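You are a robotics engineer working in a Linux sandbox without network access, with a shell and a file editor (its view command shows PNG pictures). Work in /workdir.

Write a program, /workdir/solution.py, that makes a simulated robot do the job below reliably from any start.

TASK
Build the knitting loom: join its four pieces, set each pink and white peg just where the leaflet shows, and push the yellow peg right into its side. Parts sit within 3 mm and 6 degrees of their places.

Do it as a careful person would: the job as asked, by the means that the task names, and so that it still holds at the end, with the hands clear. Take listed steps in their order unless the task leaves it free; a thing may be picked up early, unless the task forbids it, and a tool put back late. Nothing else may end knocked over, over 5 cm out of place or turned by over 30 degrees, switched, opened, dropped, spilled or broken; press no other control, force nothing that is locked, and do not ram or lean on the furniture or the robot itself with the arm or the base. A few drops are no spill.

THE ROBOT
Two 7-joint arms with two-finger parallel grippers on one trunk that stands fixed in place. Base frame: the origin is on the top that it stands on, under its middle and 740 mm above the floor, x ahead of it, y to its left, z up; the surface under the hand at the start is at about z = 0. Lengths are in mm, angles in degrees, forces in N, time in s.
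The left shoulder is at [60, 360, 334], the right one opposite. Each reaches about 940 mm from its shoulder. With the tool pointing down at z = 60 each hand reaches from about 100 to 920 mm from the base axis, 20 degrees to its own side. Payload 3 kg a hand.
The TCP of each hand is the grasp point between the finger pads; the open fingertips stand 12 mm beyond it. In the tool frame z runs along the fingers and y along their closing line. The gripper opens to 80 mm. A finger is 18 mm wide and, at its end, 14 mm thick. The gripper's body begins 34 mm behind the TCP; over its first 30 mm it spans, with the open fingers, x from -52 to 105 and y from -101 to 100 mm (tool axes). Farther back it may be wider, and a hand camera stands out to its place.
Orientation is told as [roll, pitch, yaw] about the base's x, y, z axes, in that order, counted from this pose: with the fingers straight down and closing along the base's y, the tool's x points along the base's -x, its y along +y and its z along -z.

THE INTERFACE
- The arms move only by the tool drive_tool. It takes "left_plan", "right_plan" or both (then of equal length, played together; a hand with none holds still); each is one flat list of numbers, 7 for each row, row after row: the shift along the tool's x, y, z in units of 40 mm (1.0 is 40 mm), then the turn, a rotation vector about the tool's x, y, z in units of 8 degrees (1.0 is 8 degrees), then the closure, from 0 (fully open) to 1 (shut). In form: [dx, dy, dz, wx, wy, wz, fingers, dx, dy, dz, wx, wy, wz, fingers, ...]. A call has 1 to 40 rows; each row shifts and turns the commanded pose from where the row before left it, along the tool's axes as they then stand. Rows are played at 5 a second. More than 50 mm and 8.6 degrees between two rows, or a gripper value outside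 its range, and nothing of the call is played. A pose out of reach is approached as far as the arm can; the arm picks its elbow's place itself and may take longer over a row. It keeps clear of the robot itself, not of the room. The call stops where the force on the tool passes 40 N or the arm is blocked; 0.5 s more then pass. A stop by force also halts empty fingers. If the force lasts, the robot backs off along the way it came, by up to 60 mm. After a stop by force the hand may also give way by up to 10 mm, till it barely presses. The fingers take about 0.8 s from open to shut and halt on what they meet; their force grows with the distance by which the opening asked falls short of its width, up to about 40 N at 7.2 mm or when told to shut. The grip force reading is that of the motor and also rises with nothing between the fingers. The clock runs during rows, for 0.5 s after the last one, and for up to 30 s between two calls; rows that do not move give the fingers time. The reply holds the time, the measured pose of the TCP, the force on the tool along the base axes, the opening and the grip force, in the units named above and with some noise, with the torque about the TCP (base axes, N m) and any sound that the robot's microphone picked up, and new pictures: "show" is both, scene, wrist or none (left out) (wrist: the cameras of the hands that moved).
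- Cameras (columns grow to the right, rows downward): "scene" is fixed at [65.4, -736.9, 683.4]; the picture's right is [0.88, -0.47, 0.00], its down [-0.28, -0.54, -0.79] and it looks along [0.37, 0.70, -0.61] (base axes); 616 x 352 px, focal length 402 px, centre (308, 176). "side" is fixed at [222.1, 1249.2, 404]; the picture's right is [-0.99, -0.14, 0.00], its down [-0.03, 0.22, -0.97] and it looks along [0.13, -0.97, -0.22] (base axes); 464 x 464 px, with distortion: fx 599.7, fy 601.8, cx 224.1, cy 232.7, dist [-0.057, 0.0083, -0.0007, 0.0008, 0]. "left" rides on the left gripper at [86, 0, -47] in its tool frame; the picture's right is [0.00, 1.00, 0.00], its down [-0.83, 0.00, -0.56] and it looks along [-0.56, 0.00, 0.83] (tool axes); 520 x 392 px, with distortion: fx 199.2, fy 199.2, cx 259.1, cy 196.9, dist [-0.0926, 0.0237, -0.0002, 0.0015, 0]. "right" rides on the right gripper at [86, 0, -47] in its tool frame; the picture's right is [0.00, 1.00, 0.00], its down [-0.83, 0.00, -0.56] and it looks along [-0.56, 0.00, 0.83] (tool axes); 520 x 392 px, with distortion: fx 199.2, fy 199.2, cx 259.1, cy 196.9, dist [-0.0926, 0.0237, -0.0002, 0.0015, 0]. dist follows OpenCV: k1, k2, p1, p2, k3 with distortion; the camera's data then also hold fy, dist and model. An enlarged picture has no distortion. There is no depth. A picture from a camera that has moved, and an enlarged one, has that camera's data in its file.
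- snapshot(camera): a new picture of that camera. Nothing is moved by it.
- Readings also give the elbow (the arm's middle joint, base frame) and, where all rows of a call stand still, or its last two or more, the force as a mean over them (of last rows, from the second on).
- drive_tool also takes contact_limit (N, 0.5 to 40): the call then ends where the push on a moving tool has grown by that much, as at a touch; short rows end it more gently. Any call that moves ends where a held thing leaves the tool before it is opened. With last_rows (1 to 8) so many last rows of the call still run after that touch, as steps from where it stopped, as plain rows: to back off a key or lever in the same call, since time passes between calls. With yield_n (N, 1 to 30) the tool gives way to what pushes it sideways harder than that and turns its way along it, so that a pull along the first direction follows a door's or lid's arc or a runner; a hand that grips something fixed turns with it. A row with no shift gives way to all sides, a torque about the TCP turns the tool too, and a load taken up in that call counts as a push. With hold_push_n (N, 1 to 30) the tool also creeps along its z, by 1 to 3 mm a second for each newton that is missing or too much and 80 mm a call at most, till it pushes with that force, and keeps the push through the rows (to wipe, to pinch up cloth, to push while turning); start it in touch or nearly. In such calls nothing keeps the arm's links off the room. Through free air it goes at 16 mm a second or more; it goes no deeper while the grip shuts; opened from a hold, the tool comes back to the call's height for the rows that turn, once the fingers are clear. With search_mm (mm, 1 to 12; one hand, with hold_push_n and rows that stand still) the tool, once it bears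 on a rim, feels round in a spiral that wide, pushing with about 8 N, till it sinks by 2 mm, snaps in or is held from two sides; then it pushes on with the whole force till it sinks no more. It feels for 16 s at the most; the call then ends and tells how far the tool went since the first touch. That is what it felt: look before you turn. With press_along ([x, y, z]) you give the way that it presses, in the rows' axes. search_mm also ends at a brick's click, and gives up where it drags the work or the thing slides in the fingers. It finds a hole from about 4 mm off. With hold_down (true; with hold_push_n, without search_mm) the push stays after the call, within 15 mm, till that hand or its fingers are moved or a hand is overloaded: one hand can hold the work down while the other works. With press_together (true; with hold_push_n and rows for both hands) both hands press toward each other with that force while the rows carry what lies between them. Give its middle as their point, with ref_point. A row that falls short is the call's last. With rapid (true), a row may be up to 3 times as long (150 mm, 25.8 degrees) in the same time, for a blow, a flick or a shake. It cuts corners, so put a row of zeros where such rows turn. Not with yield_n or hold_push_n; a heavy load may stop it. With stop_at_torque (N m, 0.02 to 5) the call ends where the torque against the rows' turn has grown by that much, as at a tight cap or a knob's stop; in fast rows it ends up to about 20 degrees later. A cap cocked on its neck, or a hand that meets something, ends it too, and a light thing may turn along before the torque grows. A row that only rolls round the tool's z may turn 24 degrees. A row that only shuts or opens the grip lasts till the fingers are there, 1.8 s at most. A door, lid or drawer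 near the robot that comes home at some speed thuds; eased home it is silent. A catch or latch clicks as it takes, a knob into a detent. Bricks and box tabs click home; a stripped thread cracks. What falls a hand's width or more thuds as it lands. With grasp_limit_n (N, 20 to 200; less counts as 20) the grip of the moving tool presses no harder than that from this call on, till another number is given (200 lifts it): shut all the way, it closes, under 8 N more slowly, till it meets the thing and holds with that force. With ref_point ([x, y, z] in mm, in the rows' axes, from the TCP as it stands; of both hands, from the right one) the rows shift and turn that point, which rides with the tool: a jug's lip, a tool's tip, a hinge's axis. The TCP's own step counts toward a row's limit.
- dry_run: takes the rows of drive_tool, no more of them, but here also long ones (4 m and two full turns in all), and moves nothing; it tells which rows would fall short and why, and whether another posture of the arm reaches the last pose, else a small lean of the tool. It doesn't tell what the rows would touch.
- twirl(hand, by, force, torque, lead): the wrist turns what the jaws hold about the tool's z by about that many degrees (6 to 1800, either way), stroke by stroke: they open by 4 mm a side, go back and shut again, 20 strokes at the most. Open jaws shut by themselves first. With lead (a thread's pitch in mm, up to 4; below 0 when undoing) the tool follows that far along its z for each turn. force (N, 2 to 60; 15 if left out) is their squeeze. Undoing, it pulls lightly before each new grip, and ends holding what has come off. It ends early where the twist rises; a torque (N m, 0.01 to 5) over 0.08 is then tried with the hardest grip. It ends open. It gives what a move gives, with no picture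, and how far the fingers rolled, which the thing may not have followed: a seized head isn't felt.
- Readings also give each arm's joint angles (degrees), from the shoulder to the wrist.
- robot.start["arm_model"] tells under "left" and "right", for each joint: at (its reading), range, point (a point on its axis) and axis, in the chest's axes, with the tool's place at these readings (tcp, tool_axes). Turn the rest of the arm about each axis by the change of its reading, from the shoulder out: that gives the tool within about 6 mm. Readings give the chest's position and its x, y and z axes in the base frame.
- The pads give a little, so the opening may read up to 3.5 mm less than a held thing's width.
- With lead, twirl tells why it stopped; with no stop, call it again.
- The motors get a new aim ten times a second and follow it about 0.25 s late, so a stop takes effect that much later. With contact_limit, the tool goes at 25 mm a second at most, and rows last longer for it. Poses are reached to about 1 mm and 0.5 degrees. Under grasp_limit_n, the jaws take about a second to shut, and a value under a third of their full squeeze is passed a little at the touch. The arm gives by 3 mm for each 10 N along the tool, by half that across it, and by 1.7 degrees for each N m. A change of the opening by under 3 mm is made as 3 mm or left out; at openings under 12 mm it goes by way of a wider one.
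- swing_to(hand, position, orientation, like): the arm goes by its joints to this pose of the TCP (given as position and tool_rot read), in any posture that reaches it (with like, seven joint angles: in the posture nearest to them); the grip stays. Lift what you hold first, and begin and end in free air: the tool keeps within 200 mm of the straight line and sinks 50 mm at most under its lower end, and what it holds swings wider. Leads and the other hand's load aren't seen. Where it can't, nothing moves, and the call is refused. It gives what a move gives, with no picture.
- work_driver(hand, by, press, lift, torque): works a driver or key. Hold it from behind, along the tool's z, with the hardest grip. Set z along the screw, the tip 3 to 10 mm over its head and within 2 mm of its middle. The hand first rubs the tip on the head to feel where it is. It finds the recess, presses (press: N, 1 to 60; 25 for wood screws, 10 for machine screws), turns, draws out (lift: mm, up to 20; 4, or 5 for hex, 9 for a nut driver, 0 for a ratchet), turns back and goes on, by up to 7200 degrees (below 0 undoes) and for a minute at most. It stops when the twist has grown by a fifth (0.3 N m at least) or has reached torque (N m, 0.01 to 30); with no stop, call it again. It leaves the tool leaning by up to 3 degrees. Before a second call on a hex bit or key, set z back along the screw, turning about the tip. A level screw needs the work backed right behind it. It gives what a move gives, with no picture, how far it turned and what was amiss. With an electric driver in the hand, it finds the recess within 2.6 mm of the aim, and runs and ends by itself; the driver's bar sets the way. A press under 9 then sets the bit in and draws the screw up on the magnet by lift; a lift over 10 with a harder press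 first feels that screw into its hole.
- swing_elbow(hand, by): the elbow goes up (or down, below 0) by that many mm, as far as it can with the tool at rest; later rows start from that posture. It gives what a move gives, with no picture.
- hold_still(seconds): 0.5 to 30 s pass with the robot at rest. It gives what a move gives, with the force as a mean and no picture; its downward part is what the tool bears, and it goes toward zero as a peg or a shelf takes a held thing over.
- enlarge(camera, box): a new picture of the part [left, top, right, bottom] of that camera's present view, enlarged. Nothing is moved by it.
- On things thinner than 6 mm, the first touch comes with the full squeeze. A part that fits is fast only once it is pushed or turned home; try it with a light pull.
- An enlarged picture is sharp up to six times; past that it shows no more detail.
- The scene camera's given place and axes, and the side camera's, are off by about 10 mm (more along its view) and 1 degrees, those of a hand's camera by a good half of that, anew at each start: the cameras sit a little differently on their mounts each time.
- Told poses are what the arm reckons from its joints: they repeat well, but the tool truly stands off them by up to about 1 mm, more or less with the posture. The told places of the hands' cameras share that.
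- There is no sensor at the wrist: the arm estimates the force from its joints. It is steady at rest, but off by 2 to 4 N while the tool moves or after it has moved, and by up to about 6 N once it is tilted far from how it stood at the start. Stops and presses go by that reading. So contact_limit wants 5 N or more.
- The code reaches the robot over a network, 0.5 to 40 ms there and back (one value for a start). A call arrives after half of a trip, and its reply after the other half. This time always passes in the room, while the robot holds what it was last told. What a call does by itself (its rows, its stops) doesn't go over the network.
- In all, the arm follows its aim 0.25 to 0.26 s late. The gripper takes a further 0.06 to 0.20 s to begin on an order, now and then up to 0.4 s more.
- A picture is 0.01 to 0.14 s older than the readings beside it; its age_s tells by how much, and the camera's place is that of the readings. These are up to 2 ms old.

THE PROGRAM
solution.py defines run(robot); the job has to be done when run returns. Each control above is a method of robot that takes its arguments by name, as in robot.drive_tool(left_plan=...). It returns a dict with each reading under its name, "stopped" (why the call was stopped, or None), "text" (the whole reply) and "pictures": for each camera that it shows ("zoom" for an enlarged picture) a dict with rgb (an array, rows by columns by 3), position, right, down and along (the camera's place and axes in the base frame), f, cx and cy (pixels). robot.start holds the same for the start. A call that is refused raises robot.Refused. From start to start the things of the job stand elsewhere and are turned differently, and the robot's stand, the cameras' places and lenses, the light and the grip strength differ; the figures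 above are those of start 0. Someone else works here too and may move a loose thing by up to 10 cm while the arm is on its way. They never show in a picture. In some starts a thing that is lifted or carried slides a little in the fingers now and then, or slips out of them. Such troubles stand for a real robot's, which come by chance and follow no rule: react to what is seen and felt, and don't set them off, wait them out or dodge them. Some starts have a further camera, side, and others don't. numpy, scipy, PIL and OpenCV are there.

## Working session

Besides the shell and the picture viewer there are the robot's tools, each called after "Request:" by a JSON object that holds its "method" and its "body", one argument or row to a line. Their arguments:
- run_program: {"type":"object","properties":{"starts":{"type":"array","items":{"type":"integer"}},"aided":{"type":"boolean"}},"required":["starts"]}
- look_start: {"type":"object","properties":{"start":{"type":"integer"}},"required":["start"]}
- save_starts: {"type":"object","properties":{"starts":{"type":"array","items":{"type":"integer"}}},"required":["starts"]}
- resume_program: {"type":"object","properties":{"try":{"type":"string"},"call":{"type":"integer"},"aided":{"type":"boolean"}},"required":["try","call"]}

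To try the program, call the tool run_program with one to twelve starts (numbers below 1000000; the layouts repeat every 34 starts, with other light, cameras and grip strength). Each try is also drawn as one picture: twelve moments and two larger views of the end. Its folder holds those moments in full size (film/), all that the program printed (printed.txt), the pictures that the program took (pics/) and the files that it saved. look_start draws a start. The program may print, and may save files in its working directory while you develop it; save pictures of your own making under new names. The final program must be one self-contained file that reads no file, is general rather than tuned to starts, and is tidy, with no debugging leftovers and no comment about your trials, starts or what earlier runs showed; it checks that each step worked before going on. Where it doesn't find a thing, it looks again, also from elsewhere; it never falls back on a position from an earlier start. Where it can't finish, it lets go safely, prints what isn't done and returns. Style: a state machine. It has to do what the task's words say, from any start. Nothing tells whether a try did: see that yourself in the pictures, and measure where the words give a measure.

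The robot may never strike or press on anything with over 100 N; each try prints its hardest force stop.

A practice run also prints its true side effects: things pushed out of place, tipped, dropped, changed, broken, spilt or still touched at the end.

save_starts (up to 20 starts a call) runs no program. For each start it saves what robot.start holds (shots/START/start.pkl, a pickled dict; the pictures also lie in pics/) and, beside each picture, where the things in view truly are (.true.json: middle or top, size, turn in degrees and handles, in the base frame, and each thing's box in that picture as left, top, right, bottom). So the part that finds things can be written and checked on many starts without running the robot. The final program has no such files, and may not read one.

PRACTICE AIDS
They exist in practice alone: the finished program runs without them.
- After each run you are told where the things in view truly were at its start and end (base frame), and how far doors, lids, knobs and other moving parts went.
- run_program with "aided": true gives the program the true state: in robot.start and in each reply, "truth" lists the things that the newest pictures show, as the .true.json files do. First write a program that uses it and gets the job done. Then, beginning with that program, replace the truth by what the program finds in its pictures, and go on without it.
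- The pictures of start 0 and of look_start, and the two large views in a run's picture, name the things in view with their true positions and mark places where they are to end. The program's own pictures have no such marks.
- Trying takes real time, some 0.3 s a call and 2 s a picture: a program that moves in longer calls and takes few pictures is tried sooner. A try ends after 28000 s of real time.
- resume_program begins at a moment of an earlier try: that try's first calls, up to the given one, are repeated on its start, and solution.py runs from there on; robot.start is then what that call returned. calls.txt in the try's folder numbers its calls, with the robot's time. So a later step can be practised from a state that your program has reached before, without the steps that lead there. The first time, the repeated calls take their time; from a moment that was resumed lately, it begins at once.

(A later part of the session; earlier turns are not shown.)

```bash
cd /workdir && cat src/60_planning.py
```

```text
# ---------------------------------------------------------------- planning

@dataclass(eq=False)
class Grasp:
    """The tool's pose in a thing's frame; `joints` are the dovetail seats that its camera sees well.

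    With a skew the fingers come down turned about the vertical, and swing the thing square as they shut.
    With a roll they come down turned about a peg's axis.  With no opening they come down beside the thing, to shove it.
    """
    pose: np.ndarray
    opening: float
    cost: float
    joints: tuple = ()
    skew: float = 0.0
    roll: float = 0.0

    def on(self, pose):
        """The tool's pose for taking a thing that has this pose."""
        tool = pose @ frame(yaw=self.roll) @ self.pose
        return shifted(frame(yaw=self.skew) @ shifted(tool, -tool[:3, 3]), tool[:3, 3])


def tip_depth(lean):
    """How far the lowest edge of a leaning fingertip is below the TCP."""
    return 12 * math.cos(math.radians(lean)) + 9 * abs(math.sin(math.radians(lean)))


def roomy(shape, grasps):
    """Those grasps with which the hand's body stays clear of the thing that it holds."""
    return [grasp for grasp in grasps
            if box_distance(carry(inv(grasp.pose), shape.balls[:, :3]), BODY_BOXES).min() > 3]


def with_skews(shape, grasps):
    """The grasps, followed by their skewed forms, which square a thing up less well far from its middle."""
    return grasps + [Grasp(grasp.pose, grasp.opening + 0.65 * abs(skew),
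                           grasp.cost + 2 + abs(skew) / 15 + 3 * (norm(grasp.pose[:3, 3] - shape.middle) > 25),
                           skew=skew)
                     for grasp in grasps for skew in (-45, -28, -14, 14, 28, 45)]


LEANS = {0: 0.0, 15: 1.2, -15: 2.0, 30: 2.5, -28: 4.0, 40: 4.0, 47: 5.0}
BAR_GRASPS = with_skews(BAR, roomy(BAR, [
    Grasp(tool_frame(x, 0, 2.5 + tip_depth(lean), yaw, lean), 46, cost + abs(x) / 25,
          ("teal bar",) * (lean in (0, 15) and -20 < x * math.cos(math.radians(yaw)) <= 0))
    for lean, cost in LEANS.items() for x in (0, -19, 19, -45, 45) for yaw in (0, 180)]))
BEND_GRASPS = roomy(BEND, [
    Grasp(frame(yaw=side * along) @ tool_frame(49.5, 0, 2.5 + tip_depth(lean), -side * 90, lean), 46,
          cost + abs(along) / 60, (seat,) * (lean in (0, 15) and 15 <= along <= 60))
    for lean, cost in LEANS.items() for seat, side in BENDS.items() for along in range(-75, 76, 15)])
TUMBLED_GRASPS = {shape: [replace(grasp, pose=inv(face) @ raised(grasp.pose, 6 * (abs(face[2, 2]) < 0.5)),
                                  opening=max(54, grasp.opening), joints=()) for grasp in grasps for face in faces]
                  for shape, grasps, faces in ((BAR, BAR_GRASPS, [frame(), UPSIDE_DOWN, *ON_SIDE]),
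                                               (BEND, BEND_GRASPS, [frame(), UPSIDE_DOWN]))}
UPRIGHT_GRASPS = [Grasp(tool_frame(0, 0, height, 0, lean), 24, cost + more)
                  for height, more in ((34, 0), (41, 3)) for lean, cost in {**LEANS, 55: 6.0}.items()]
LYING_GRASPS = with_skews(PEG, [
    Grasp(inv(lying_pose(frame())) @ tool_frame(x, 0, 1.5 + tip_depth(lean), yaw, lean), 22, cost + more)
    for lean, cost in {0: 0.0, 15: 0.3, -15: 0.6, 30: 0.6, -28: 2.0, 48: 1.0}.items()
    for x, more in ((-6, 2), (0, 0), (10 if lean == 48 else 5, 0), (13, 3)) for yaw in (0, 180)])
CRADLE_GRASPS = [Grasp(frame(z=along, pitch=-90) @ tool_frame(0, 0, tip_depth(lean) - 5.1, yaw, lean), 26,
                       cost + abs(roll) / 4 + abs(lean) / 12, roll=roll)
                 for lean in (0, 26, -26, 42) for roll in (0, -8, 8)
                 for yaw, along, cost in ((0, 29.6, 1), (180, 28, 0))]
ENDWAYS_GRASPS = [Grasp(inv(lying_pose(frame())) @ tool_frame(0, 0, 1.2 + tip_depth(0), yaw), 66, 5.0)
                  for yaw in (90, -90)]


def grasps_for(thing):
    if thing.tumbled:
        return TUMBLED_GRASPS[thing.shape]
    if thing.shape is not PEG:
        return BAR_GRASPS if thing.shape is BAR else BEND_GRASPS
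    if thing.upright:
        return UPRIGHT_GRASPS
    return CRADLE_GRASPS + ENDWAYS_GRASPS if thing.colour == "yellow" else LYING_GRASPS


def workable(tool):
    """Whether the fingers point down steeply enough, and close along a nearly level line."""
    return tool[2, 2] < -0.55 and abs(tool[2, 1]) < 0.35


def suits(grasp, berth):
    """Whether a thing can be put into a berth with this grasp, the camera being high enough to see a hole."""
    if berth.depth == HEIGHT:
        return berth.seat in grasp.joints
    tool = berth.pose @ grasp.pose
    steep = tool[2, 2] < -0.95 if berth.seat == YELLOW else workable(tool)
    return steep and not grasp.skew and (not berth.hosts or tool[2, 0] > -0.35)


@dataclass(eq=False)
class Task:
    """A thing goes from its origin, which is its pose turned by one of its symmetries, into a berth."""
    thing: Thing
    origin: np.ndarray
    berth: Berth
    arm: Arm
    grasp: Grasp
    cost: float

    @property
    def pick(self):
        return self.grasp.on(self.origin)

    @property
    def over_pick(self):
        return raised(self.pick, 72)

    def over_berth(self, held):
        """The tool's pose from which the berth is looked at first."""
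        tool = shifted(self.berth.pose, (self.berth.depth + 9) * self.berth.outward) @ inv(held)
        return raised(tool, 40 if self.berth.seat == YELLOW else 0 if self.thing.shape is PEG else 15)


def rate(room, arm, tool, opening, sight):
    """The cost of having the hand at a pose, where it has to see a point; infinite if it can't be there."""
    if not workable(tool):
        return math.inf
    spare = min(arm.spare_reach(tool), arm.spare_reach(raised(tool, max(0.0, 125 - tool[2, 3]))))
    gap = room.hand_gap(tool, opening, 14) if spare > 0 else 0
    forearm_gap = room.gap(arm.wrist(tool), [FOREARM_BOX], 40) if gap > 1.2 else -math.inf
    if forearm_gap < -15:
        return math.inf
    return (5 * ramp(gap, 8, 1) ** 2 + 0.5 * ramp(gap, 14, 4) + 6 * ramp(forearm_gap, 40, -15) + 2 * ramp(spare, 25, 0)
            + abs(arm.stance(tool)[3] + 30 * arm.side) / 400
            + ramp(room.sight_gap(sight, carry(raised(tool, 25), MOUNT[:3, 3])), 8, 1))


def cheapest(costs, room, pose):
    """Of some arms and grasps, each with a cost, the best for a thing at this pose: the whole cost and the pair."""
    best = math.inf, None
    for (arm, grasp), own in sorted(costs.items(), key=lambda item: item[1]):
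        if own < best[0] - 0.7:
            total = own + rate(room, arm, pose @ grasp.pose, grasp.opening, raised(pose, 22)[:3, 3])
            best = (total, (arm, grasp)) if total < best[0] else best
    return best


def racked(thing):
    return thing.shape is PEG and thing.upright and thing.pose[2, 3] > 5


def postures(thing):
    """The poses in which a thing may be put down on the table with its middle over the origin, the best first."""
    if thing.shape is PEG:
        return [frame()] * (thing.colour != "yellow") + [lying_pose(frame())] * (not thing.upright)
    others = [*ON_END, *ON_SIDE, UPSIDE_DOWN] if thing.shape is BAR else [ON_RIM, UPSIDE_DOWN]
    poses = [frame(), *others] if thing.tumbled else [frame()]
    return [shifted(pose, carry(pose, thing.shape.middle) * [-1, -1, 0]) for pose in poses]


class Planner:
    """Chooses arms, grasps and places for the things as they stand now."""

    def __init__(self, arms, clutter, things):
        self.arms = arms
        self.clutter = clutter
        self.things = things

    def room(self, without=(), extra=()):
        """The room without some things; the yellow peg's cradle leaves space for the fingers."""
        cradled = any(thing.colour == "yellow" for thing in without)
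        things = [thing for thing in self.things if thing not in without and not (cradled and thing.shape is CRADLE)]
        return Room(self.clutter, things + list(extra), self.arms)

    def holds(self, thing, room=None):
        """For each arm and grasp that can take the thing: the cost, and the thing's pose turned to suit it."""
        room = room or self.room([thing])
        poses = [thing.pose @ turn for turn in symmetries(thing)] if thing.shape is PEG else [thing.pose]
        holds = {}
        for grasp, arm in itertools.product(grasps_for(thing), self.arms):
            if grasp.skew and any(cost < 5 and not other.skew for (_, other), (cost, _) in holds.items()):
                break
            costs = [rate(room, arm, grasp.on(pose), grasp.opening, raised(pose, 22)[:3, 3]) for pose in poses]
            swung = grasp.on(thing.pose) @ inv(grasp.pose)
            if min(costs) < math.inf and not (grasp.skew and room.gap(swung, [thing.shape.box], 5) < 5):
                holds[arm, grasp] = grasp.cost + min(costs), poses[np.argmin(costs)]
        return holds

    def late_holds(self, peg, model):
        """The holds on a loose peg that will be left when the racks are empty and a finished loom stands."""
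        movable = [thing for thing in self.things if thing.shape not in (RACK, CRADLE)]
        return self.holds(peg, self.room(movable, model.pieces + model.pegs))

    def hemmed_in(self, thing, model):
        """Whether a lying peg has to be moved before the loom's pegs keep the hands from it."""
        near = thing.shape is PEG and not thing.upright and apart(thing.pose, model.site) < 260
        return near and not self.late_holds(thing, model)

    @staticmethod
    def settings(room, arm, grasp, berth):
        """The ways to put a thing into a berth with an arm and a grasp, as (cost, turned berth), the best first."""
        if not suits(grasp, berth):
            return []
        model = Thing(*KINDS.get(berth.seat, (PEG if berth.depth else BEND, "")), berth.pose)
        mouth = raised(berth.pose, 16)[:3, 3]
        ways = [(rate(room, arm, way.pose @ grasp.pose, grasp.opening, mouth), way)
                for way in map(berth.turned, symmetries(model))]
        return sorted((way for way in ways if way[0] < math.inf), key=lambda way: way[0])

    def tasks(self, things, berths):
        """Ways to bring one of the things straight into one of the berths: two for each arm and grasp."""
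        room, ways = self.room(things if len(things) == 1 else ()), {}
        for thing in things:
            for hold, (cost, origin) in self.holds(thing).items():
                if hold not in ways:
                    ways[hold] = sorted((way for berth in berths for way in self.settings(room, *hold, berth)[:2]),
                                        key=lambda way: way[0])
                yield from (Task(thing, origin, way, *hold, cost + more) for more, way in ways[hold][:2])

    def onward(self, thing, berths, better):
        """For the arms and grasps that can bring a thing to one of the berths, or to a better posture, the cost."""
        room = self.room([thing] + [other for other in self.things if {thing.shape, other.shape} <= {BAR, BEND}])
        costs = {}
        for arm, grasp in itertools.product(self.arms, grasps_for(thing)):
            ways = [cost for berth in berths for cost, _ in self.settings(room, arm, grasp, berth)[:1]]
            ways += [4 + 10 * bool(rank) for rank, pose in enumerate(better) if suits(grasp, Berth("", [], pose))]
            if ways:
                costs[arm, grasp] = grasp.cost + min(ways)
        return costs

    def detours(self, thing, berths, model):
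        """Ways to put a thing on a free spot, clear of the finished loom, from where it can go on to a berth."""
        room, holds = self.room([thing], model.pieces + model.pegs * (thing.shape is PEG)), self.holds(thing)
        for rank, posture in enumerate(postures(thing)):
            first = {hold: cost for hold, (cost, _) in holds.items() if workable(posture @ hold[1].pose)}
            second = self.onward(replace(thing, pose=posture), berths, postures(thing)[:rank]) if first else {}
            for spot, cost in self.free_spots(room, thing, first, second) if second else []:
                for yaw in range(0, 360, 30):
                    pose = frame(*spot, 0, yaw) @ posture
                    if room.gap(pose, [thing.shape.box], 15) >= 15 and not in_the_way(replace(thing, pose=pose), model):
                        (there, hold), (further, _) = cheapest(first, room, pose), cheapest(second, room, pose)
                        if there + further < math.inf:
                            yield Task(thing, holds[hold][1], Berth("", [], pose), *hold, cost + there + further)

    def shoves(self, bar):
        """Ways to push a bar, lengthwise or sideways, to where a hand can take it."""
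        room, rest = self.room(), self.room([bar])
        leeway = rest.gap(bar.pose, [BAR.box], 10) - 2
        for turn, length in itertools.product((0, 180, 90, 270), (50, 90, 130)):
            course = frame(*bar.place[:2], 0, yaw_of(bar.pose) + turn)
            way, behind = course[:3, 0], 25 - carry(inv(course), bar.bounds)[:, 0].min()
            free = all(rest.gap(shifted(bar.pose, run * way), [BAR.box], 10) >= leeway for run in range(15, length, 20))
            holds = self.holds(replace(bar, pose=shifted(bar.pose, (length - 15) * way)), rest) if free else {}
            for arm, yaw, lean in itertools.product(self.arms if holds else (), range(0, 360, 30), (0, 15, -15, -28)):
                beside = course @ tool_frame(-behind, 0, 2.5 + tip_depth(lean), yaw, lean)
                grasp = Grasp(inv(bar.pose) @ beside, 0, LEANS[lean])
                cost = grasp.cost + bool(yaw % 90) + length / 60 + min(cost for cost, _ in holds.values())
                for run in (0, length / 2, length):
                    tool, sight = shifted(grasp.on(bar.pose), run * way), raised(bar.pose, 22)[:3, 3]
                    cost += rate(rest if run else room, arm, tool, 0, sight) / 3 if cost < math.inf else 0
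                if cost < math.inf:
                    yield Task(bar, bar.pose, Berth("", [], shifted(bar.pose, length * way)), arm, grasp, cost)

    def resting_place(self, task):
        """Where to put down a thing that can't be set: where it came from, but a peg from a rack on the table."""
        room, hold = self.room([task.thing]), {(task.arm, task.grasp): 0.0}
        places = [(20.0 * racked(replace(task.thing, pose=task.origin)), task.pick @ inv(task.grasp.pose))]
        for spot, cost in self.free_spots(room, task.thing, hold) if places[0][0] else []:
            places += [(cost + cheapest(hold, room, pose)[0], pose)
                       for pose in (frame(*spot, 0, yaw) for yaw in range(0, 360, 30))]
        return min(places, key=lambda place: place[0])[1]

    @staticmethod
    def free_spots(room, thing, *legs):
        """A few roomy spots for a thing, each with a cost, that an arm of each leg of its way reaches with ease."""
        space = np.minimum(room.free_space(FLOOR), room.free_space(FLOOR, 40) - 30)
        strain = np.max([np.min([np.abs(np.linalg.norm(FLOOR - arm.base[:2], axis=1) - 500)
                                 for arm in {arm for arm, _ in leg}], axis=0) for leg in legs], axis=0)
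        needed = 40 if thing.shape is PEG else 55
        costs = (3 * ramp(space, needed + 60, needed) + 3 * ramp(strain, 120, 300)
                 + np.linalg.norm(FLOOR - thing.place[:2], axis=1) / 600)
        costs[(space < needed) | (strain > 290)] = math.inf
        for _ in range(6):
            if costs.min() < math.inf:
                spot = FLOOR[costs.argmin()]
                yield spot, costs.min()
                costs[np.linalg.norm(FLOOR - spot, axis=1) < 80] = math.inf

    def sites(self):
        """Places for the loom that are roomy and in reach, each with a rough cost: the best three for each turn."""
        model = Loom.finished(frame())
        ring = np.vstack([piece.bounds[::3] for piece in model.pieces] + [[(0, 65, 0), (0, -65, 0), (0, 0, 0)]])
        lane = [(x, y, 0) for x in (-5, 43) for y in (-90, -125)]
        holes = [model.parts[seat].pose[:3, 3] for seat in PEG_SEATS]
        spots = FLOOR[(np.abs(FLOOR[:, 1]) < 560) & (FLOOR[:, 0] > 130)]
        pieces = [thing for thing in self.things if thing.shape in (BAR, BEND)]
        teal = [cKDTree(piece.balls()[:, :2]) for piece in pieces if piece.colour == "teal"]
        fetchers = {frozenset(arm for arm, _ in self.holds(peg, self.room(pieces + [peg])))
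                    for peg in self.things if peg.shape is PEG}
        room = self.room(pieces)
        for yaw in range(0, 360, 15):
            rings, rims, seats = (spots[:, None] + carry(frame(yaw=yaw), points)[:, :2]
                                  for points in (ring, [*ring, *lane], holes))
            low, middle, high = (room.free_space(rims, above).min(1) for above in (-1, 40, 75))
            costs = 3 * ramp(low, 70, 20) ** 2 + 2 * ramp(middle, 110, 30) ** 2 + 4 * ramp(high, 140, 50) ** 2
            costs[(low < 20) | (high < 50)] = math.inf
            for piece in teal:
                costs += 1.5 * (piece.query(rings, distance_upper_bound=50)[0].min(1) < SITE_MARGIN + 5)
            radii = {arm: np.linalg.norm(seats - arm.base[:2], axis=2) for arm in self.arms}
            strain = {arm: 8 * ramp(radii[arm].max(1), 745, 785) + 4 * ramp(radii[arm].min(1), 320, 200)
                      for arm in self.arms}
            for arms in filter(None, fetchers):
                costs += np.min([strain[arm] for arm in arms], axis=0)
            for _ in range(3):
                if costs.min() < math.inf:
                    spot = spots[costs.argmin()]
                    yield costs.min(), frame(*spot, 0, yaw)
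                    costs[np.linalg.norm(spots - spot, axis=1) < 45] = math.inf

    def choose_site(self):
        """The site at which all the seats can be served with the least trouble."""
        pieces = [thing for thing in self.things if thing.shape in (BAR, BEND)]
        yellow = of_kind(self.things, PEG, "yellow")
        holds, bare = {piece: self.holds(piece) for piece in pieces}, self.room(pieces)
        best = math.inf, None
        for cost, site in sorted(self.sites(), key=lambda item: item[0]):
            if cost >= best[0] - 2:
                break
            loom = Loom.finished(site)
            full = self.room([thing for thing in self.things if thing.shape not in (RACK, CRADLE)], loom.pegs)
            holds.update({peg: self.late_holds(peg, loom) for peg in yellow})
            costs = {}
            for thing, seat in itertools.product(pieces + yellow, [*PIECES, YELLOW]):
                if (thing.shape, thing.colour) == KINDS[seat]:
                    free = thing.colour == "teal" and in_the_way(thing, loom)
                    detour = 0 if free else 5 if seat == YELLOW else 1.5
                    grasps = grasps_for(replace(thing, pose=frame()) if thing.tumbled else thing)
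                    costs[thing, seat] = min(
                        [grasp.cost + way[0] + min(detour, holds[thing].get((arm, grasp), [math.inf])[0])
                         for arm in self.arms for grasp in grasps
                         for way in self.settings(full if seat == YELLOW else bare, arm, grasp, loom.berth(seat))[:1]],
                        default=math.inf)
            bends = of_kind(pieces, BEND, "teal")
            cost += 3 * sum(self.hemmed_in(thing, loom) for thing in self.things)
            cost += sum(value for (_, seat), value in costs.items() if seat not in BENDS)
            cost += min(sum(costs[pair] for pair in zip(bends, seats)) for seats in itertools.permutations(BENDS))
            best = (cost, site) if cost < best[0] else best
        return best[1]


SITE_MARGIN = 32.0


def in_the_way(thing, loom):
    """Whether a loose thing lies where the pieces of this finished loom and the fingers that lay them will be."""
    ring = np.vstack([piece.balls()[:, :2] for piece in loom.pieces])
    return cKDTree(ring).query(thing.balls()[:, :2])[0].min() < (SITE_MARGIN / 2 if thing.shape is PEG else SITE_MARGIN)


def vantages(room, arms, point, bearing):
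    """Arms and tool poses, the best first, that show a point slantwise from about this bearing."""
    found = []
    for arm, aside, turn, lean, away in itertools.product(arms, (0, -20, 20, -38, 38), (0, -30, 30, -60, 60),
                                                          (0, 20), (165, 120)):
        eye = point + carry(frame(yaw=bearing + aside), [away, 0, 185])
        tool = tool_frame(*eye, bearing + aside + 180 + turn, lean) @ frame(*-MOUNT[:3, 3])
        x, y, depth = carry(inv(tool @ MOUNT), point)
        if (abs(x) < 0.8 * depth and -0.65 * depth < y < 0.2 * depth and arm.spare_reach(tool) > 10
                and room.hand_gap(tool, OPEN, 25) >= 25 and room.sight_gap(point, eye) > 5):
            found.append((2 * abs(aside) + abs(turn) + lean - away / 2, arm, tool))
    return sorted(found, key=lambda item: item[0])
```

```bash
cd /workdir && sed -n 1,330p src/70_job.py
```

```text
# ---------------------------------------------------------------- the job

class State(Enum):
    SURVEY = auto()
    CHOOSE = auto()
    FIND_SIDE_HOLE = auto()
    PLAN_SITE = auto()
    FETCH = auto()
    SHOVE = auto()
    CARRY = auto()
    AIM = auto()
    LAY = auto()
    ENTER = auto()
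    SEAT = auto()
    RELEASE = auto()
    CHECK = auto()
    INSPECT = auto()
    RECOVER = auto()
    PARK = auto()
    END = auto()


SURVEY_BEARINGS = {"right": (-80, -45, -10, 25, 60), "left": (-45, -10, 25, 60)}
MOST_SETBACKS = 10
MOST_TASKS = 60
EASY = 6.0
TOUCH = 10.0
HOVER = 2.5
BITE = 8.5
SEARCH = ((0, 0), (0, 0), (0.9, 0), (-0.9, 0), (0, 0.9), (0, -0.9), (1.8, 0), (-1.8, 0))
FAIR, POOR = 0.55, 0.3
IN_HAND = (1.5, 0.7, 0.7, 0.7, 1.5, 0.7)
SLIPPED = (5, 1, 5, 1.5, 10, 1.5)
TUMBLED = (5, 5, 1.5, 4, 4, 8)
# What may have become of a held thing: how far it has sunk, the slack and the reach of its fit, and how unlikely it is.
SLIPS = ((0, IN_HAND, 2, 0.0), (3, IN_HAND, 2, 0.1), (6, IN_HAND, 2, 0.1), (-3, IN_HAND, 2, 0.1),
         (0, SLIPPED, 9, 0.15), (8, SLIPPED, 12, 0.25))


class Job:
    """The state machine.  Each state has a method of its name, which returns the next state or raises Trouble."""

    def __init__(self, robot):
        self.rig = Rig(robot)
        self.things = []
        self.clutter = None
        self.loom = Loom()
        self.side_hole_sought = False
        self.task = None
        self.gripped = None
        self.held = None
        self.misses = 0
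        self.surveys = 0
        self.history = []
        self.most_seated = 0
        self.setbacks = 0
        self.failures = Counter()

    def run(self):
        state = State.SURVEY
        while state is not State.END:
            try:
                state = getattr(self, state.name.lower())()
            except Trouble as trouble:
                print(f"{state.name}: {trouble}")
                self.setbacks += 1
                state = State.RECOVER if self.setbacks < MOST_SETBACKS + 3 else State.END
        missing = [seat for seat in KINDS if seat not in self.loom.parts]
        print("Not done: " + ", ".join(missing) if missing else "The loom is built.")

    # -------- finding out

    def survey(self):
        """Maps the table with both cameras and works out how far the loom has got."""
        views = self.sweep((0, 12, -12)[self.surveys % 3])
        plan = Plan(views, WHOLE_TABLE if self.surveys else WORK_AREA)
        if self.clutter is None:
            calibrate_on_fingers(views)
            calibrate_on_things(views, find_flats(plan, 14))
        if len(self.loom.pieces) > 1:
            follow_loom(plan, list(self.loom.parts.values()))
        things = find_flats(plan, 5, self.things)
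        if len(self.loom.pieces) < len(PIECES):
            things = review_pieces(plan, things)
        for colour in ("pink", "white", "yellow"):
            things += find_pegs(plan, colour, things, self.things)
        things += ([cradle_under(peg) for peg in of_kind(things, PEG, "yellow") if on_cradle(peg)]
                   or of_kind(self.things, CRADLE, "wood"))
        self.recognise(things)
        self.things, self.clutter = things, Clutter(views, things)
        self.surveys += 1
        unseen = [kind for kind, count in STOCK.items() if len(of_kind(things, *kind)) < count]
        return State.SURVEY if unseen and self.surveys % 3 else State.CHOOSE

    def sweep(self, shift):
        """Pictures of the whole table, taken at bearings that are shifted by so much."""
        self.clear_away(*self.rig.arms)
        views = []
        for arm in self.rig.arms:
            arm.grip(OPEN)
            for bearing in SURVEY_BEARINGS[arm.name]:
                arm.perch(bearing + shift)
                views += arm.tiles()
            arm.perch(arm.PARKING)
        return views

    def recognise(self, things):
        """Carries what is known over to newly found things: the purple bar's front, and seated pegs now hidden."""
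        before, now = ([bar for bar in of_kind(found, BAR, "purple") if not bar.tumbled]
                       for found in (self.things, things))
        if before and now and before[0].pose[:3, 0] @ now[0].pose[:3, 0] < 0:
            now[0].pose = now[0].pose @ frame(yaw=180)
        stayed = before and now and np.abs(before[0].bounds - now[0].bounds).max() < 20
        loom = Loom.recognised(things, now[0]) if now else Loom()
        for seat in set(self.loom.parts) - set(loom.parts) - set(PIECES):
            if loom.berth(seat) and len(of_kind(things, *KINDS[seat])) < STOCK[KINDS[seat]]:
                things.append(Thing(*KINDS[seat], loom.berth(seat).pose))
                loom.take(seat, things[-1])
        self.loom = loom if len(loom.parts) > 1 or (stayed and self.loom.parts) else Loom()
        self.side_hole_sought &= bool(stayed or self.loom.parts)

    def find_side_hole(self):
        """Looks at a long side of the purple bar, and turns the bar's frame if the hole is on the other."""
        bar = self.some(self.things, BAR, "purple")[0]
        room = self.planner.room()
        choices = []
        for turn in (frame(), frame(yaw=180)):
            hole = bar.pose @ turn @ SIDE_HOLE
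            choices += [(cost + 60 * bool(arm.parked), arm, tool, turn)
                        for cost, arm, tool in vantages(room, self.rig.arms, hole[:3, 3], heading(hole[:3, 2]))[:4]]
        for _, arm, tool, turn in sorted(choices, key=lambda choice: choice[0]):
            if self.can_travel(arm, tool):
                arm.move(*self.way_to(arm, tool))
                view = arm.look(bar.bounds)
                self.refit(bar, view, 6)
                if side_hole_contrast(view, bar.pose @ turn) < 0.08:
                    turn = turn @ frame(yaw=180)
                bar.pose = bar.pose @ turn
                if turn[0, 0] < 0:
                    self.loom = Loom()
                break
        self.side_hole_sought = True
        return State.CHOOSE

    # -------- deciding

    @property
    def planner(self):
        return Planner(self.rig.arms, self.clutter, self.things)

    @staticmethod
    def some(things, shape, colour):
        found = of_kind(things, shape, colour)
        if not found:
            raise Trouble(f"no {Thing(shape, colour, frame()).name} is to be seen")
        return found

    def plan_site(self):
        self.loom.site = self.planner.choose_site()
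        if self.loom.site is None:
            raise Trouble("there is no room for the loom")
        return State.CHOOSE

    def choose(self):
        """Picks the next task in the leaflet's order."""
        self.task = None
        open_seats = [[seat for seat in step if seat not in self.loom.parts] for step in STEPS]
        seats = next((seats for seats in open_seats if seats), None)
        if seats is None:
            return State.INSPECT
        if len(self.history) >= MOST_TASKS:
            return State.PARK
        if not self.side_hole_sought and not self.some(self.things, BAR, "purple")[0].tumbled:
            return State.FIND_SIDE_HOLE
        if self.loom.site is None:
            return State.PLAN_SITE
        self.task = next(filter(self.can_do, self.options(seats)), None)
        if self.task is None:
            raise Trouble(f"found no way to set the {seats[0]}")
        self.history.append(self.task)
        return State.FETCH

    def options(self, seats):
        """Tasks, the best first, that clear the site, or else bring a thing to one of these seats or nearer to it."""
        planner, model = self.planner, Loom.finished(self.loom.site)
        loose = [thing for thing in self.things
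                 if thing.shape in (BAR, BEND, PEG) and thing not in self.loom.parts.values()]
        due = self.some(loose, *KINDS[seats[0]])
        berths = [self.loom.berth(seat) for seat in seats]
        for thing, berth in itertools.product(due, berths):
            if self.loom.engaged(berth, thing):
                yield from self.best(planner.tasks([thing], [berth]))
        for thing in loose:
            amiss = seats[0] in PIECES and (thing.tumbled or in_the_way(thing, model))
            if due != [thing] and (amiss or planner.hemmed_in(thing, model)):
                own = [model.berth(seat) for seat in self.loom.open_seats(thing)]
                yield from self.best(planner.detours(thing, own, model))
        direct = self.best(planner.tasks(due, berths))
        easy = [task for task in direct if self.reluctance(task) < EASY]
        yield from easy
        detours = [task for thing in due for task in planner.detours(thing, berths, model)]
        yield from self.best(direct[len(easy):] + detours)
        if due[0].shape is BAR:
            yield from self.best(planner.shoves(due[0]))

    def best(self, tasks):
        """The most promising tasks; few of them take a thing with the same arm and grasp."""
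        kept, alike = [], Counter()
        for task in sorted(tasks, key=self.reluctance):
            alike[task.thing, task.arm, task.grasp] += 1
            kept += [task] * (alike[task.thing, task.arm, task.grasp] <= 3)
        return kept[:36]

    def reluctance(self, task):
        """A task's cost, with what speaks against it now: pegs in a rack can wait, and detours shouldn't repeat."""
        repeats = sum(old.thing is task.thing and abs(old.berth.pose[2, 2] - task.berth.pose[2, 2]) < 0.5
                      for old in self.history)
        return (task.cost + racked(task.thing) + (3 + 4 * repeats) * (not task.berth.seat) + 0.5 * bool(task.arm.parked)
                + 2.5 * self.failures[task.arm, task.grasp, task.berth.seat])

    def can_do(self, task):
        """Whether there is a clear way to the thing and on to its berth, and the arm can follow it."""
        arm, held = task.arm, inv(task.grasp.pose)
        if arm.twisted:
            self.clear_away(arm)
        there = self.planner.room().route(arm, arm.pose, task.over_pick, task.grasp.opening)
        onward = there and self.planner.room([task.thing]).route(arm, task.pick, task.over_berth(held),
                                                                 task.grasp.opening, (task.thing.shape, held))
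        if not onward:
            return False
        self.make_room(arm, task.pick, task.berth.pose)
        if arm.can_follow([*there, task.pick, *onward, task.berth.pose @ task.grasp.pose]):
            return True
        if arm.parked:
            return False
        self.clear_away(arm)
        return self.can_do(task)

    # -------- moving a thing

    def fetch(self):
        """Goes to the thing, finds it anew from above and from close by, and grips it."""
        task, arm = self.task, self.task.arm
        arm.grip(task.grasp.opening)
        arm.move(*self.way_to(arm, task.over_pick))
        task.thing.pose = task.origin
        view = arm.look(task.thing.bounds)
        if self.lies_reversed(task.thing, view):
            return State.CHOOSE
        task.origin = self.refit(task.thing, view, 6)
        arm.move(arm.drift @ raised(task.pick, 45))
        for height in (11, 0) if task.grasp in CRADLE_GRASPS else (0,):
            arm.move(arm.drift @ raised(task.pick, height), step=10, contact_limit=TOUCH)
            task.origin = self.refit(task.thing, arm.look(task.thing.bounds), 3, least=POOR)
        if apart(arm.pose, arm.drift @ task.pick) > 0.7:
            arm.move(arm.drift @ task.pick, step=3)
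        if not task.grasp.opening:
            return State.SHOVE
        arm.grip(0)
        self.held = inv(arm.pose) @ arm.drift @ task.pick @ inv(task.grasp.pose)
        self.held = self.gripped = shifted(self.held, [0, -(self.held @ task.grasp.pose)[1, 3], 0])
        self.check_grip()
        return State.SEAT if self.loom.engaged(task.berth, task.thing) else State.CARRY

    def shove(self):
        task, arm = self.task, self.task.arm
        arm.try_move(arm.drift @ task.berth.pose @ task.grasp.pose, step=4, contact_limit=TOUCH)
        arm.try_move(raised(arm.pose, 72), step=20)
        return State.SURVEY

    def carry(self):
        """Takes the thing to its berth; a piece may swing down, and is looked at before it goes across or sinks."""
        task, arm = self.task, self.task.arm
        way = self.way_to(arm, task.over_berth(self.held), task.thing)
        if task.thing.shape is PEG:
            arm.move(*way)
        else:
            for leg in (way[:2], way[2:-1]):
                arm.move(*leg)
                view = arm.look(carry(arm.pose @ self.held, task.thing.shape.bounds))
                if not self.locate_load(view) and not task.grasp.skew:
                    raise Trouble(f"the {task.thing.name} is not seen in the hand")
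            arm.move(way[-1], step=10, contact_limit=TOUCH)
        self.misses = 0
        return State.AIM

    def aim(self):
        """Finds the thing in the hand and its berth in one wide picture."""
        task = self.task
        self.check_grip()
        view = self.wide_look()
        seen = self.locate_load(view)
        if not task.berth.hosts:
            return State.LAY
        if not seen:
            raise Trouble(f"the {task.thing.name} is not seen in the hand")
        self.locate_loom(view, task.berth.hosts)
        return State.ENTER

    def lay(self):
        """Lowers the thing onto the table until it is there or is felt to touch."""
        task, arm = self.task, self.task.arm
        arm.move(self.tool_for(raised(task.berth.pose, 6)), step=10, contact_limit=TOUCH)
        arm.try_move(self.tool_for(raised(task.berth.pose, -0.3)), step=1.5, contact_limit=TOUCH)
        return State.RELEASE

    def enter(self):
        """Lines the thing up with its berth and feels it in; after a miss it aims a little beside the place."""
        task, arm, berth = self.task, self.task.arm, self.task.berth
        over = task.over_berth(self.held)
        arm.move(self.tool_for(berth.pose @ frame(z=berth.depth + 9)),
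                 self.tool_for(berth.pose @ frame(z=berth.depth + HOVER + 1)), step=10, contact_limit=TOUCH)
        self.push(self.line_up(frame(*SEARCH[self.misses], berth.depth + HOVER)) - berth.depth + BITE)
        height = self.measure()[2, 3]
        if height > berth.depth - BITE / 2 and berth.seat in PEG_SEATS:
            arm.feel_round(-berth.pose[:3, 2])
            height = self.measure()[2, 3]
        if height < berth.depth - BITE / 2:
            return State.SEAT
        arm.move(shifted(arm.pose, (berth.depth + 9 - height) * berth.pose[:3, 2]), arm.drift @ over, step=5)
        self.misses += 1
        if self.misses == len(SEARCH):
            raise Trouble(f"the {task.thing.name} did not go in")
        return State.AIM

    def seat(self):
        """Pushes the thing home; a bend is first turned about its joint, so that its open end will take the bar."""
        task = self.task
        for _ in range(4):
            error = self.measure()
```

```bash
cd /workdir && sed -n 330,640p src/70_job.py
```

```text
            error = self.measure()
            if task.berth.seat not in BENDS or abs(yaw_of(error)) < 0.2:
                break
            joint = task.thing.pose @ frame(*task.berth.mouths[0])
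            self.nudge(joint @ frame(yaw=-yaw_of(error)) @ inv(joint) @ task.thing.pose)
        for tolerance in (1.5, 1.5, SEATED):
            self.push(error[2, 3] + (2.5 if task.berth.seat == YELLOW else 1.2))
            error = self.measure()
            if error[2, 3] < tolerance:
                return State.RELEASE
        raise Trouble(f"the {task.thing.name} did not go home")

    def release(self):
        self.let_go()
        return State.CHECK

    def check(self):
        """Looks whether the thing is where it should be; one that is only nearly seated will be gripped again."""
        task, berth = self.task, self.task.berth
        view = task.arm.look(np.vstack([task.thing.bounds] + [host.bounds for host in berth.hosts]))
        if berth.hosts:
            self.locate_loom(view, berth.hosts)
        if task.thing.shape is not PEG:
            self.loom.square_up()
        self.refit(task.thing, view, 6, berth)
        if berth.hosts and not self.loom.engaged(berth, task.thing):
            raise Trouble(f"the {task.thing.name} is not in its seat")
        if berth.seat and (not berth.hosts or self.loom.misfit(berth.seat, task.thing) < SEATED):
            self.loom.take(berth.seat, task.thing)
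            self.loom.settle()
        if len(self.loom.parts) > self.most_seated:
            self.most_seated, self.setbacks = len(self.loom.parts), 0
        self.side_hole_sought &= berth.seat != "purple bar"
        return State.CHOOSE

    # -------- ending

    def inspect(self):
        """Looks at the finished loom from all round until each part has been seen in its seat."""
        doubts = {seat: [] for seat in KINDS}
        for turn in (-55, 125, -145, 35):
            view = doubts and self.view_from(raised(self.loom.site, 20)[:3, 3], yaw_of(self.loom.site) + turn,
                                             np.vstack([thing.bounds for thing in self.loom.parts.values()]))
            if view:
                self.locate_loom(view)
                for seat in list(doubts):
                    self.examine(seat, view, doubts)
        for seat in set(doubts) - set(PIECES):
            peg = self.loom.parts.pop(seat)
            peg.pose = (doubts[seat] or [peg.pose])[0]
        if not all(doubts.values()):
            raise Trouble(f"not seen in their seats: {', '.join(doubts)}")
        return State.CHOOSE if len(self.loom.parts) < len(KINDS) else State.PARK

    def examine(self, seat, view, doubts):
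        """Lifts the doubt about a part that is seen in its seat, or notes where else it is seen."""
        thing = self.loom.parts[seat]
        fit = self.fit_resting(thing, view, 4, self.loom.berth(seat))
        if fit.quality > FAIR and self.loom.misfit(seat, replace(thing, pose=fit.pose)) < SEATED:
            del doubts[seat]
        elif fit.quality > FAIR:
            doubts[seat].append(fit.pose)

    def recover(self):
        """Puts down what a hand still holds, or what has stuck to a pad, and starts afresh from new pictures."""
        task = self.task
        if task:
            self.failures[task.arm, task.grasp, task.berth.seat] += 1
            for _ in range(3):
                if self.held is not None and task.arm.width > 5:
                    self.put_back()
                self.let_go()
                task.arm.grip(0)
                if task.arm.width < 5:
                    break
                self.held = inv(task.grasp.pose)
        self.task = None
        return State.SURVEY if self.setbacks < MOST_SETBACKS else State.PARK

    def put_back(self):
        """Takes the held thing to a place of rest, unless it is in its berth by now; a piece may be hanging down."""
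        arm, thing, berth = self.task.arm, self.task.thing, self.task.berth
        thing.pose = inv(arm.drift) @ arm.pose @ self.held
        if self.loom.engaged(berth, thing):
            return
        if berth.hosts and apart(thing.pose, berth.pose) < 30:
            arm.try_move(shifted(arm.pose, 20 * berth.pose[:3, 2]), step=5)
        goal = self.planner.resting_place(self.task) @ inv(self.held)
        way = self.planner.room([thing]).route(arm, arm.pose, goal, arm.width, (thing.shape, self.held),
                                               high=thing.shape is not PEG)
        if not way or arm.try_move(*way[:-1]):
            goal = raised(arm.pose, -carry(arm.pose @ self.held, thing.shape.bounds)[:, 2].min())
        arm.try_move(goal, step=4, contact_limit=TOUCH)

    def park(self):
        self.clear_away(*self.rig.arms)
        return State.END

    # -------- what the states share: moving

    def way_to(self, arm, goal, load=None):
        self.make_room(arm, goal)
        way = self.planner.room([load] if load else []).route(arm, arm.pose, goal, arm.width,
                                                              load and (load.shape, self.held))
        if not way:
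            raise Trouble(f"the {arm.name} hand has no clear way")
        return way

    def can_travel(self, arm, goal):
        self.make_room(arm, goal)
        way = self.planner.room().route(arm, arm.pose, goal, arm.width)
        return bool(way) and arm.can_follow(way)

    def make_room(self, arm, *goals):
        """Parks the other arm, farther round if this one has to work near its shoulder."""
        other = arm.other
        self.clear_away(other)
        if other.parked == other.PARKING and any(apart(goal, frame(*other.base)) < 280 for goal in goals):
            other.perch(other.FAR_PARKING)

    def clear_away(self, *arms):
        """Takes arms up, in from the wall and out to their own sides."""
        arms = [arm for arm in arms if not arm.parked]
        for arm in arms:
            bearing, _, z, *turns = arm.stance(arm.pose)
            high = arm.pose_at([bearing, 400, 380, *turns])
            way = self.clutter and self.planner.room().route(arm, arm.pose, high, arm.width)
            arm.try_move(*(way or [raised(arm.pose, max(0, 380 - z)), high]))
        for arm in arms[::-1]:
            arm.perch(arm.PARKING)

    def tool_for(self, pose):
        """The tool's pose that brings the held thing to this pose."""
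        return self.task.arm.drift @ pose @ inv(self.held)

    def nudge(self, pose):
        """Moves the held thing toward a pose; a small step is cut short, as sticking joints tend to overshoot it."""
        arm = self.task.arm
        step = untwist(inv(arm.pose) @ self.tool_for(pose))
        arm.move(arm.pose @ twist(step - np.clip(0.4 * step, -0.4, 0.4)), step=3)

    def push(self, distance):
        """Moves the held thing along its berth, gently, and stops at a touch."""
        arm = self.task.arm
        arm.try_move(shifted(arm.pose, -distance * self.task.berth.pose[:3, 2]), step=1.5, contact_limit=TOUCH)
        self.check_grip()

    def line_up(self, target):
        """Steers the held thing to a pose in its berth's frame; gives the height that it has then."""
        berth = self.task.berth
        for tries_left in range(4, -1, -1):
            pose = self.measure()
            miss = carry(pose, berth.mouths) - carry(target, berth.mouths)
            near = np.abs(miss[:, :2]).max() < (0.5 if self.task.thing.shape is PEG else 0.3)
            if not tries_left or (near and np.abs(miss[:, 2]).max() < 1.2):
                return pose[2, 3]
            self.nudge(berth.pose @ target)

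    def let_go(self):
        """Opens the fingers and rises; a peg that clings to a pad is first freed by rocking the hand."""
        thing, arm, opening = self.task.thing, self.task.arm, self.task.grasp.opening
        held, self.held, level, width = self.held, None, arm.pose, arm.width
        arm.grip(opening)
        play = (opening - width) / 2
        for rock in (8, 10, 12) if held is not None and width > 5 else ():
            thing.pose = inv(arm.drift) @ level @ held
            aside = self.offside(thing, play) if thing.shape is PEG else 0
            if abs(aside) < max(play / 2, 1):
                break
            rocked = [level @ frame(pitch=rock), level @ frame(pitch=-rock), level]
            level = level @ frame(y=0.7 * aside)
            arm.try_move(*rocked, level, contact_limit=2 * TOUCH)
        arm.try_move(raised(level, 72), step=20)

    def check_grip(self):
        task, shape = self.task, self.task.thing.shape
        width = shape.box[2][1] if abs(task.grasp.pose[2, 1]) > 0.9 else 12 if shape is PEG else 31
        if abs(task.arm.width - width + 0.5) > 4:
            raise Trouble(f"the {task.thing.name} is not in the grip")

    # -------- what the states share: seeing

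    def view_from(self, point, bearing, bounds):
        """A picture of a point and what is round it from about this bearing; None if no hand can get there."""
        choices = vantages(self.planner.room(), self.rig.arms, point, bearing)
        for _, arm, tool in sorted(choices, key=lambda choice: choice[0] + 30 * bool(choice[1].parked))[:6]:
            if self.can_travel(arm, tool):
                arm.move(*self.way_to(arm, tool))
                return arm.look(bounds)
        return None

    def fit_resting(self, thing, view, reach, berth=None):
        """Fits a thing that rests on the table or in a rack, or a peg that sits in a berth."""
        guess, slack, axes = thing.settled().pose, ON_TABLE, np.eye(4)
        if thing.shape is not PEG:
            slack = TUMBLED if thing.tumbled else ON_TABLE
        elif berth and berth.hosts:
            guess, slack, axes = berth.pose, (1, 1, 4, 1, 1, 0.1), berth.pose
        elif thing.upright:
            slack = (*ON_TABLE[:5], 0.1)
        others = [other for other in neighbours(thing, self.things) if other.shape is not CRADLE]
        return fit_shape(thing.shape, [thing.colour], guess, [view], slack, reach, others, axes)

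    def refit(self, thing, view, reach, berth=None, least=FAIR):
        """Finds a thing that is not held where it should be, give or take `reach`, unless it is out of sight."""
        fit = self.fit_resting(thing, view, reach, berth)
        if fit.sought > 25:
            if fit.quality < least:
                raise Trouble(f"the {thing.name} is not where it was")
            thing.pose = replace(thing, pose=fit.pose).settled().pose
        return thing.pose

    def lies_reversed(self, thing, view):
        """Whether a piece turns out to have its holes on the other face, or a lying peg its head at the other end.

        Its pose is then put right.
        """
        if thing.shape is not PEG:
            pose = self.refit(thing, view, 6)
            thing.pose = faced(thing, [view], neighbours(thing, self.things)).settled().pose
            return thing.pose[:3, 2] @ pose[:3, 2] < 0
        if thing.upright:
            return False
        pose, own = thing.pose, self.fit_resting(thing, view, 6)
        thing.pose = end_for_end(pose)
        other = self.fit_resting(thing, view, 6)
        better = other.quality > max(own.quality + 0.1, FAIR)
        thing.pose = other.pose if better else pose
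        return better

    def locate_loom(self, view, hosts=()):
        """Finds the loom as a whole, and then some of its pieces one by one."""
        self.loom.square_up()
        if not any(self.locate(self.loom.pieces, view, reach) for reach in (8, 20)):
            raise Trouble("the loom is not where it was")
        for host in hosts:
            self.locate([host], view, 2)

    def locate(self, pieces, view, reach):
        """Finds some of the loom's pieces, as one body; tells whether they were seen."""
        group = Group([replace(piece, pose=levelled(piece.pose)) for piece in pieces])
        others = [thing for thing in self.things if thing not in pieces
                  and any(neighbours(piece, [thing]) for piece in pieces)]
        slack = (reach / 2, reach / 2, 0.7, 0.4, 0.4, reach / 2)
        fit = max((fit_shape(group, {piece.colour for piece in pieces}, np.eye(4), [view], slack, span, others)
                   for span in (reach, 0)), key=lambda fit: fit.quality)
        if fit.quality > 0.4:
            for piece, level in zip(pieces, group.things):
                piece.pose = fit.pose @ level.pose
            self.loom.settle()
        return fit.quality > 0.4

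    def locate_load(self, view):
        """Finds the held thing in the fingers; tells whether it was seen.

        Its pose at gripping stays the guess for later pictures, unless it has clearly slipped.
        While the loom hides most of it, it is taken to sit in the fingers as it did before.
        """
        thing, best = self.task.thing, POOR
        thing.pose = view.tool @ self.held
        gripped, others = view.tool @ self.gripped, neighbours(thing, self.loom.parts.values())
        for sunk, slack, reach, doubt in SLIPS:
            if best < 1 - doubt:
                fit = fit_shape(thing.shape, [thing.colour], raised(gripped, -sunk), [view], slack, reach, others,
                                view.tool)
                if fit.sought < 33 and not doubt:
                    return True
                if fit.quality - doubt > best and (fit.quality > FAIR or not doubt):
                    best, thing.pose, self.held = fit.quality - doubt, fit.pose, inv(view.tool) @ fit.pose
                    self.gripped = self.held if doubt else self.gripped
        return best > POOR

    def offside(self, peg, play):
        """How far along the closing line a peg has followed one of the fingers as they opened by `play` each."""
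        view = self.task.arm.look(peg.bounds)
        across, others = view.tool[:3, 1], neighbours(peg, self.loom.parts.values())
        fit = max((fit_shape(PEG, [peg.colour], shifted(peg.pose, side * play * across), [view], (2, 2, 2, 4, 4, 4), 3,
                             others, view.tool) for side in (0, -1, 1)), key=lambda fit: fit.quality)
        return across @ (carry(fit.pose, PEG.middle) - peg.place) if fit.quality > POOR else 0.0

    def wide_look(self):
        task, arm = self.task, self.task.arm
        return arm.look(np.vstack([carry(arm.pose @ self.held, task.thing.shape.bounds)]
                                  + [host.bounds for host in task.berth.hosts]))

    def close_look(self):
        task, arm = self.task, self.task.arm
        eye = carry(arm.pose, MOUNT[:3, 3])
        mouth = min(carry(task.berth.pose @ frame(z=task.berth.depth), task.berth.mouths),
                    key=lambda mouth: norm(mouth - eye))
        load = carry(arm.pose @ self.held, PEG.bounds) if task.thing.shape is PEG else cube(mouth + [0, 0, 12], 12)
        return arm.look(np.vstack([cube(mouth, 24), load]))

    def measure(self):
        """The held thing's pose in its berth's frame, from a close picture if that shows enough of the loom."""
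        berth, found = self.task.berth, False
        if berth.seat != YELLOW:
            view = self.close_look()
            self.locate_load(view)
            found = self.locate(berth.hosts, view, 2.5)
        if not found:
            view = self.wide_look()
            self.locate_load(view)
            self.locate_loom(view, berth.hosts)
        return inv(berth.pose) @ self.task.thing.pose


def run(robot):
    Job(robot).run()
```

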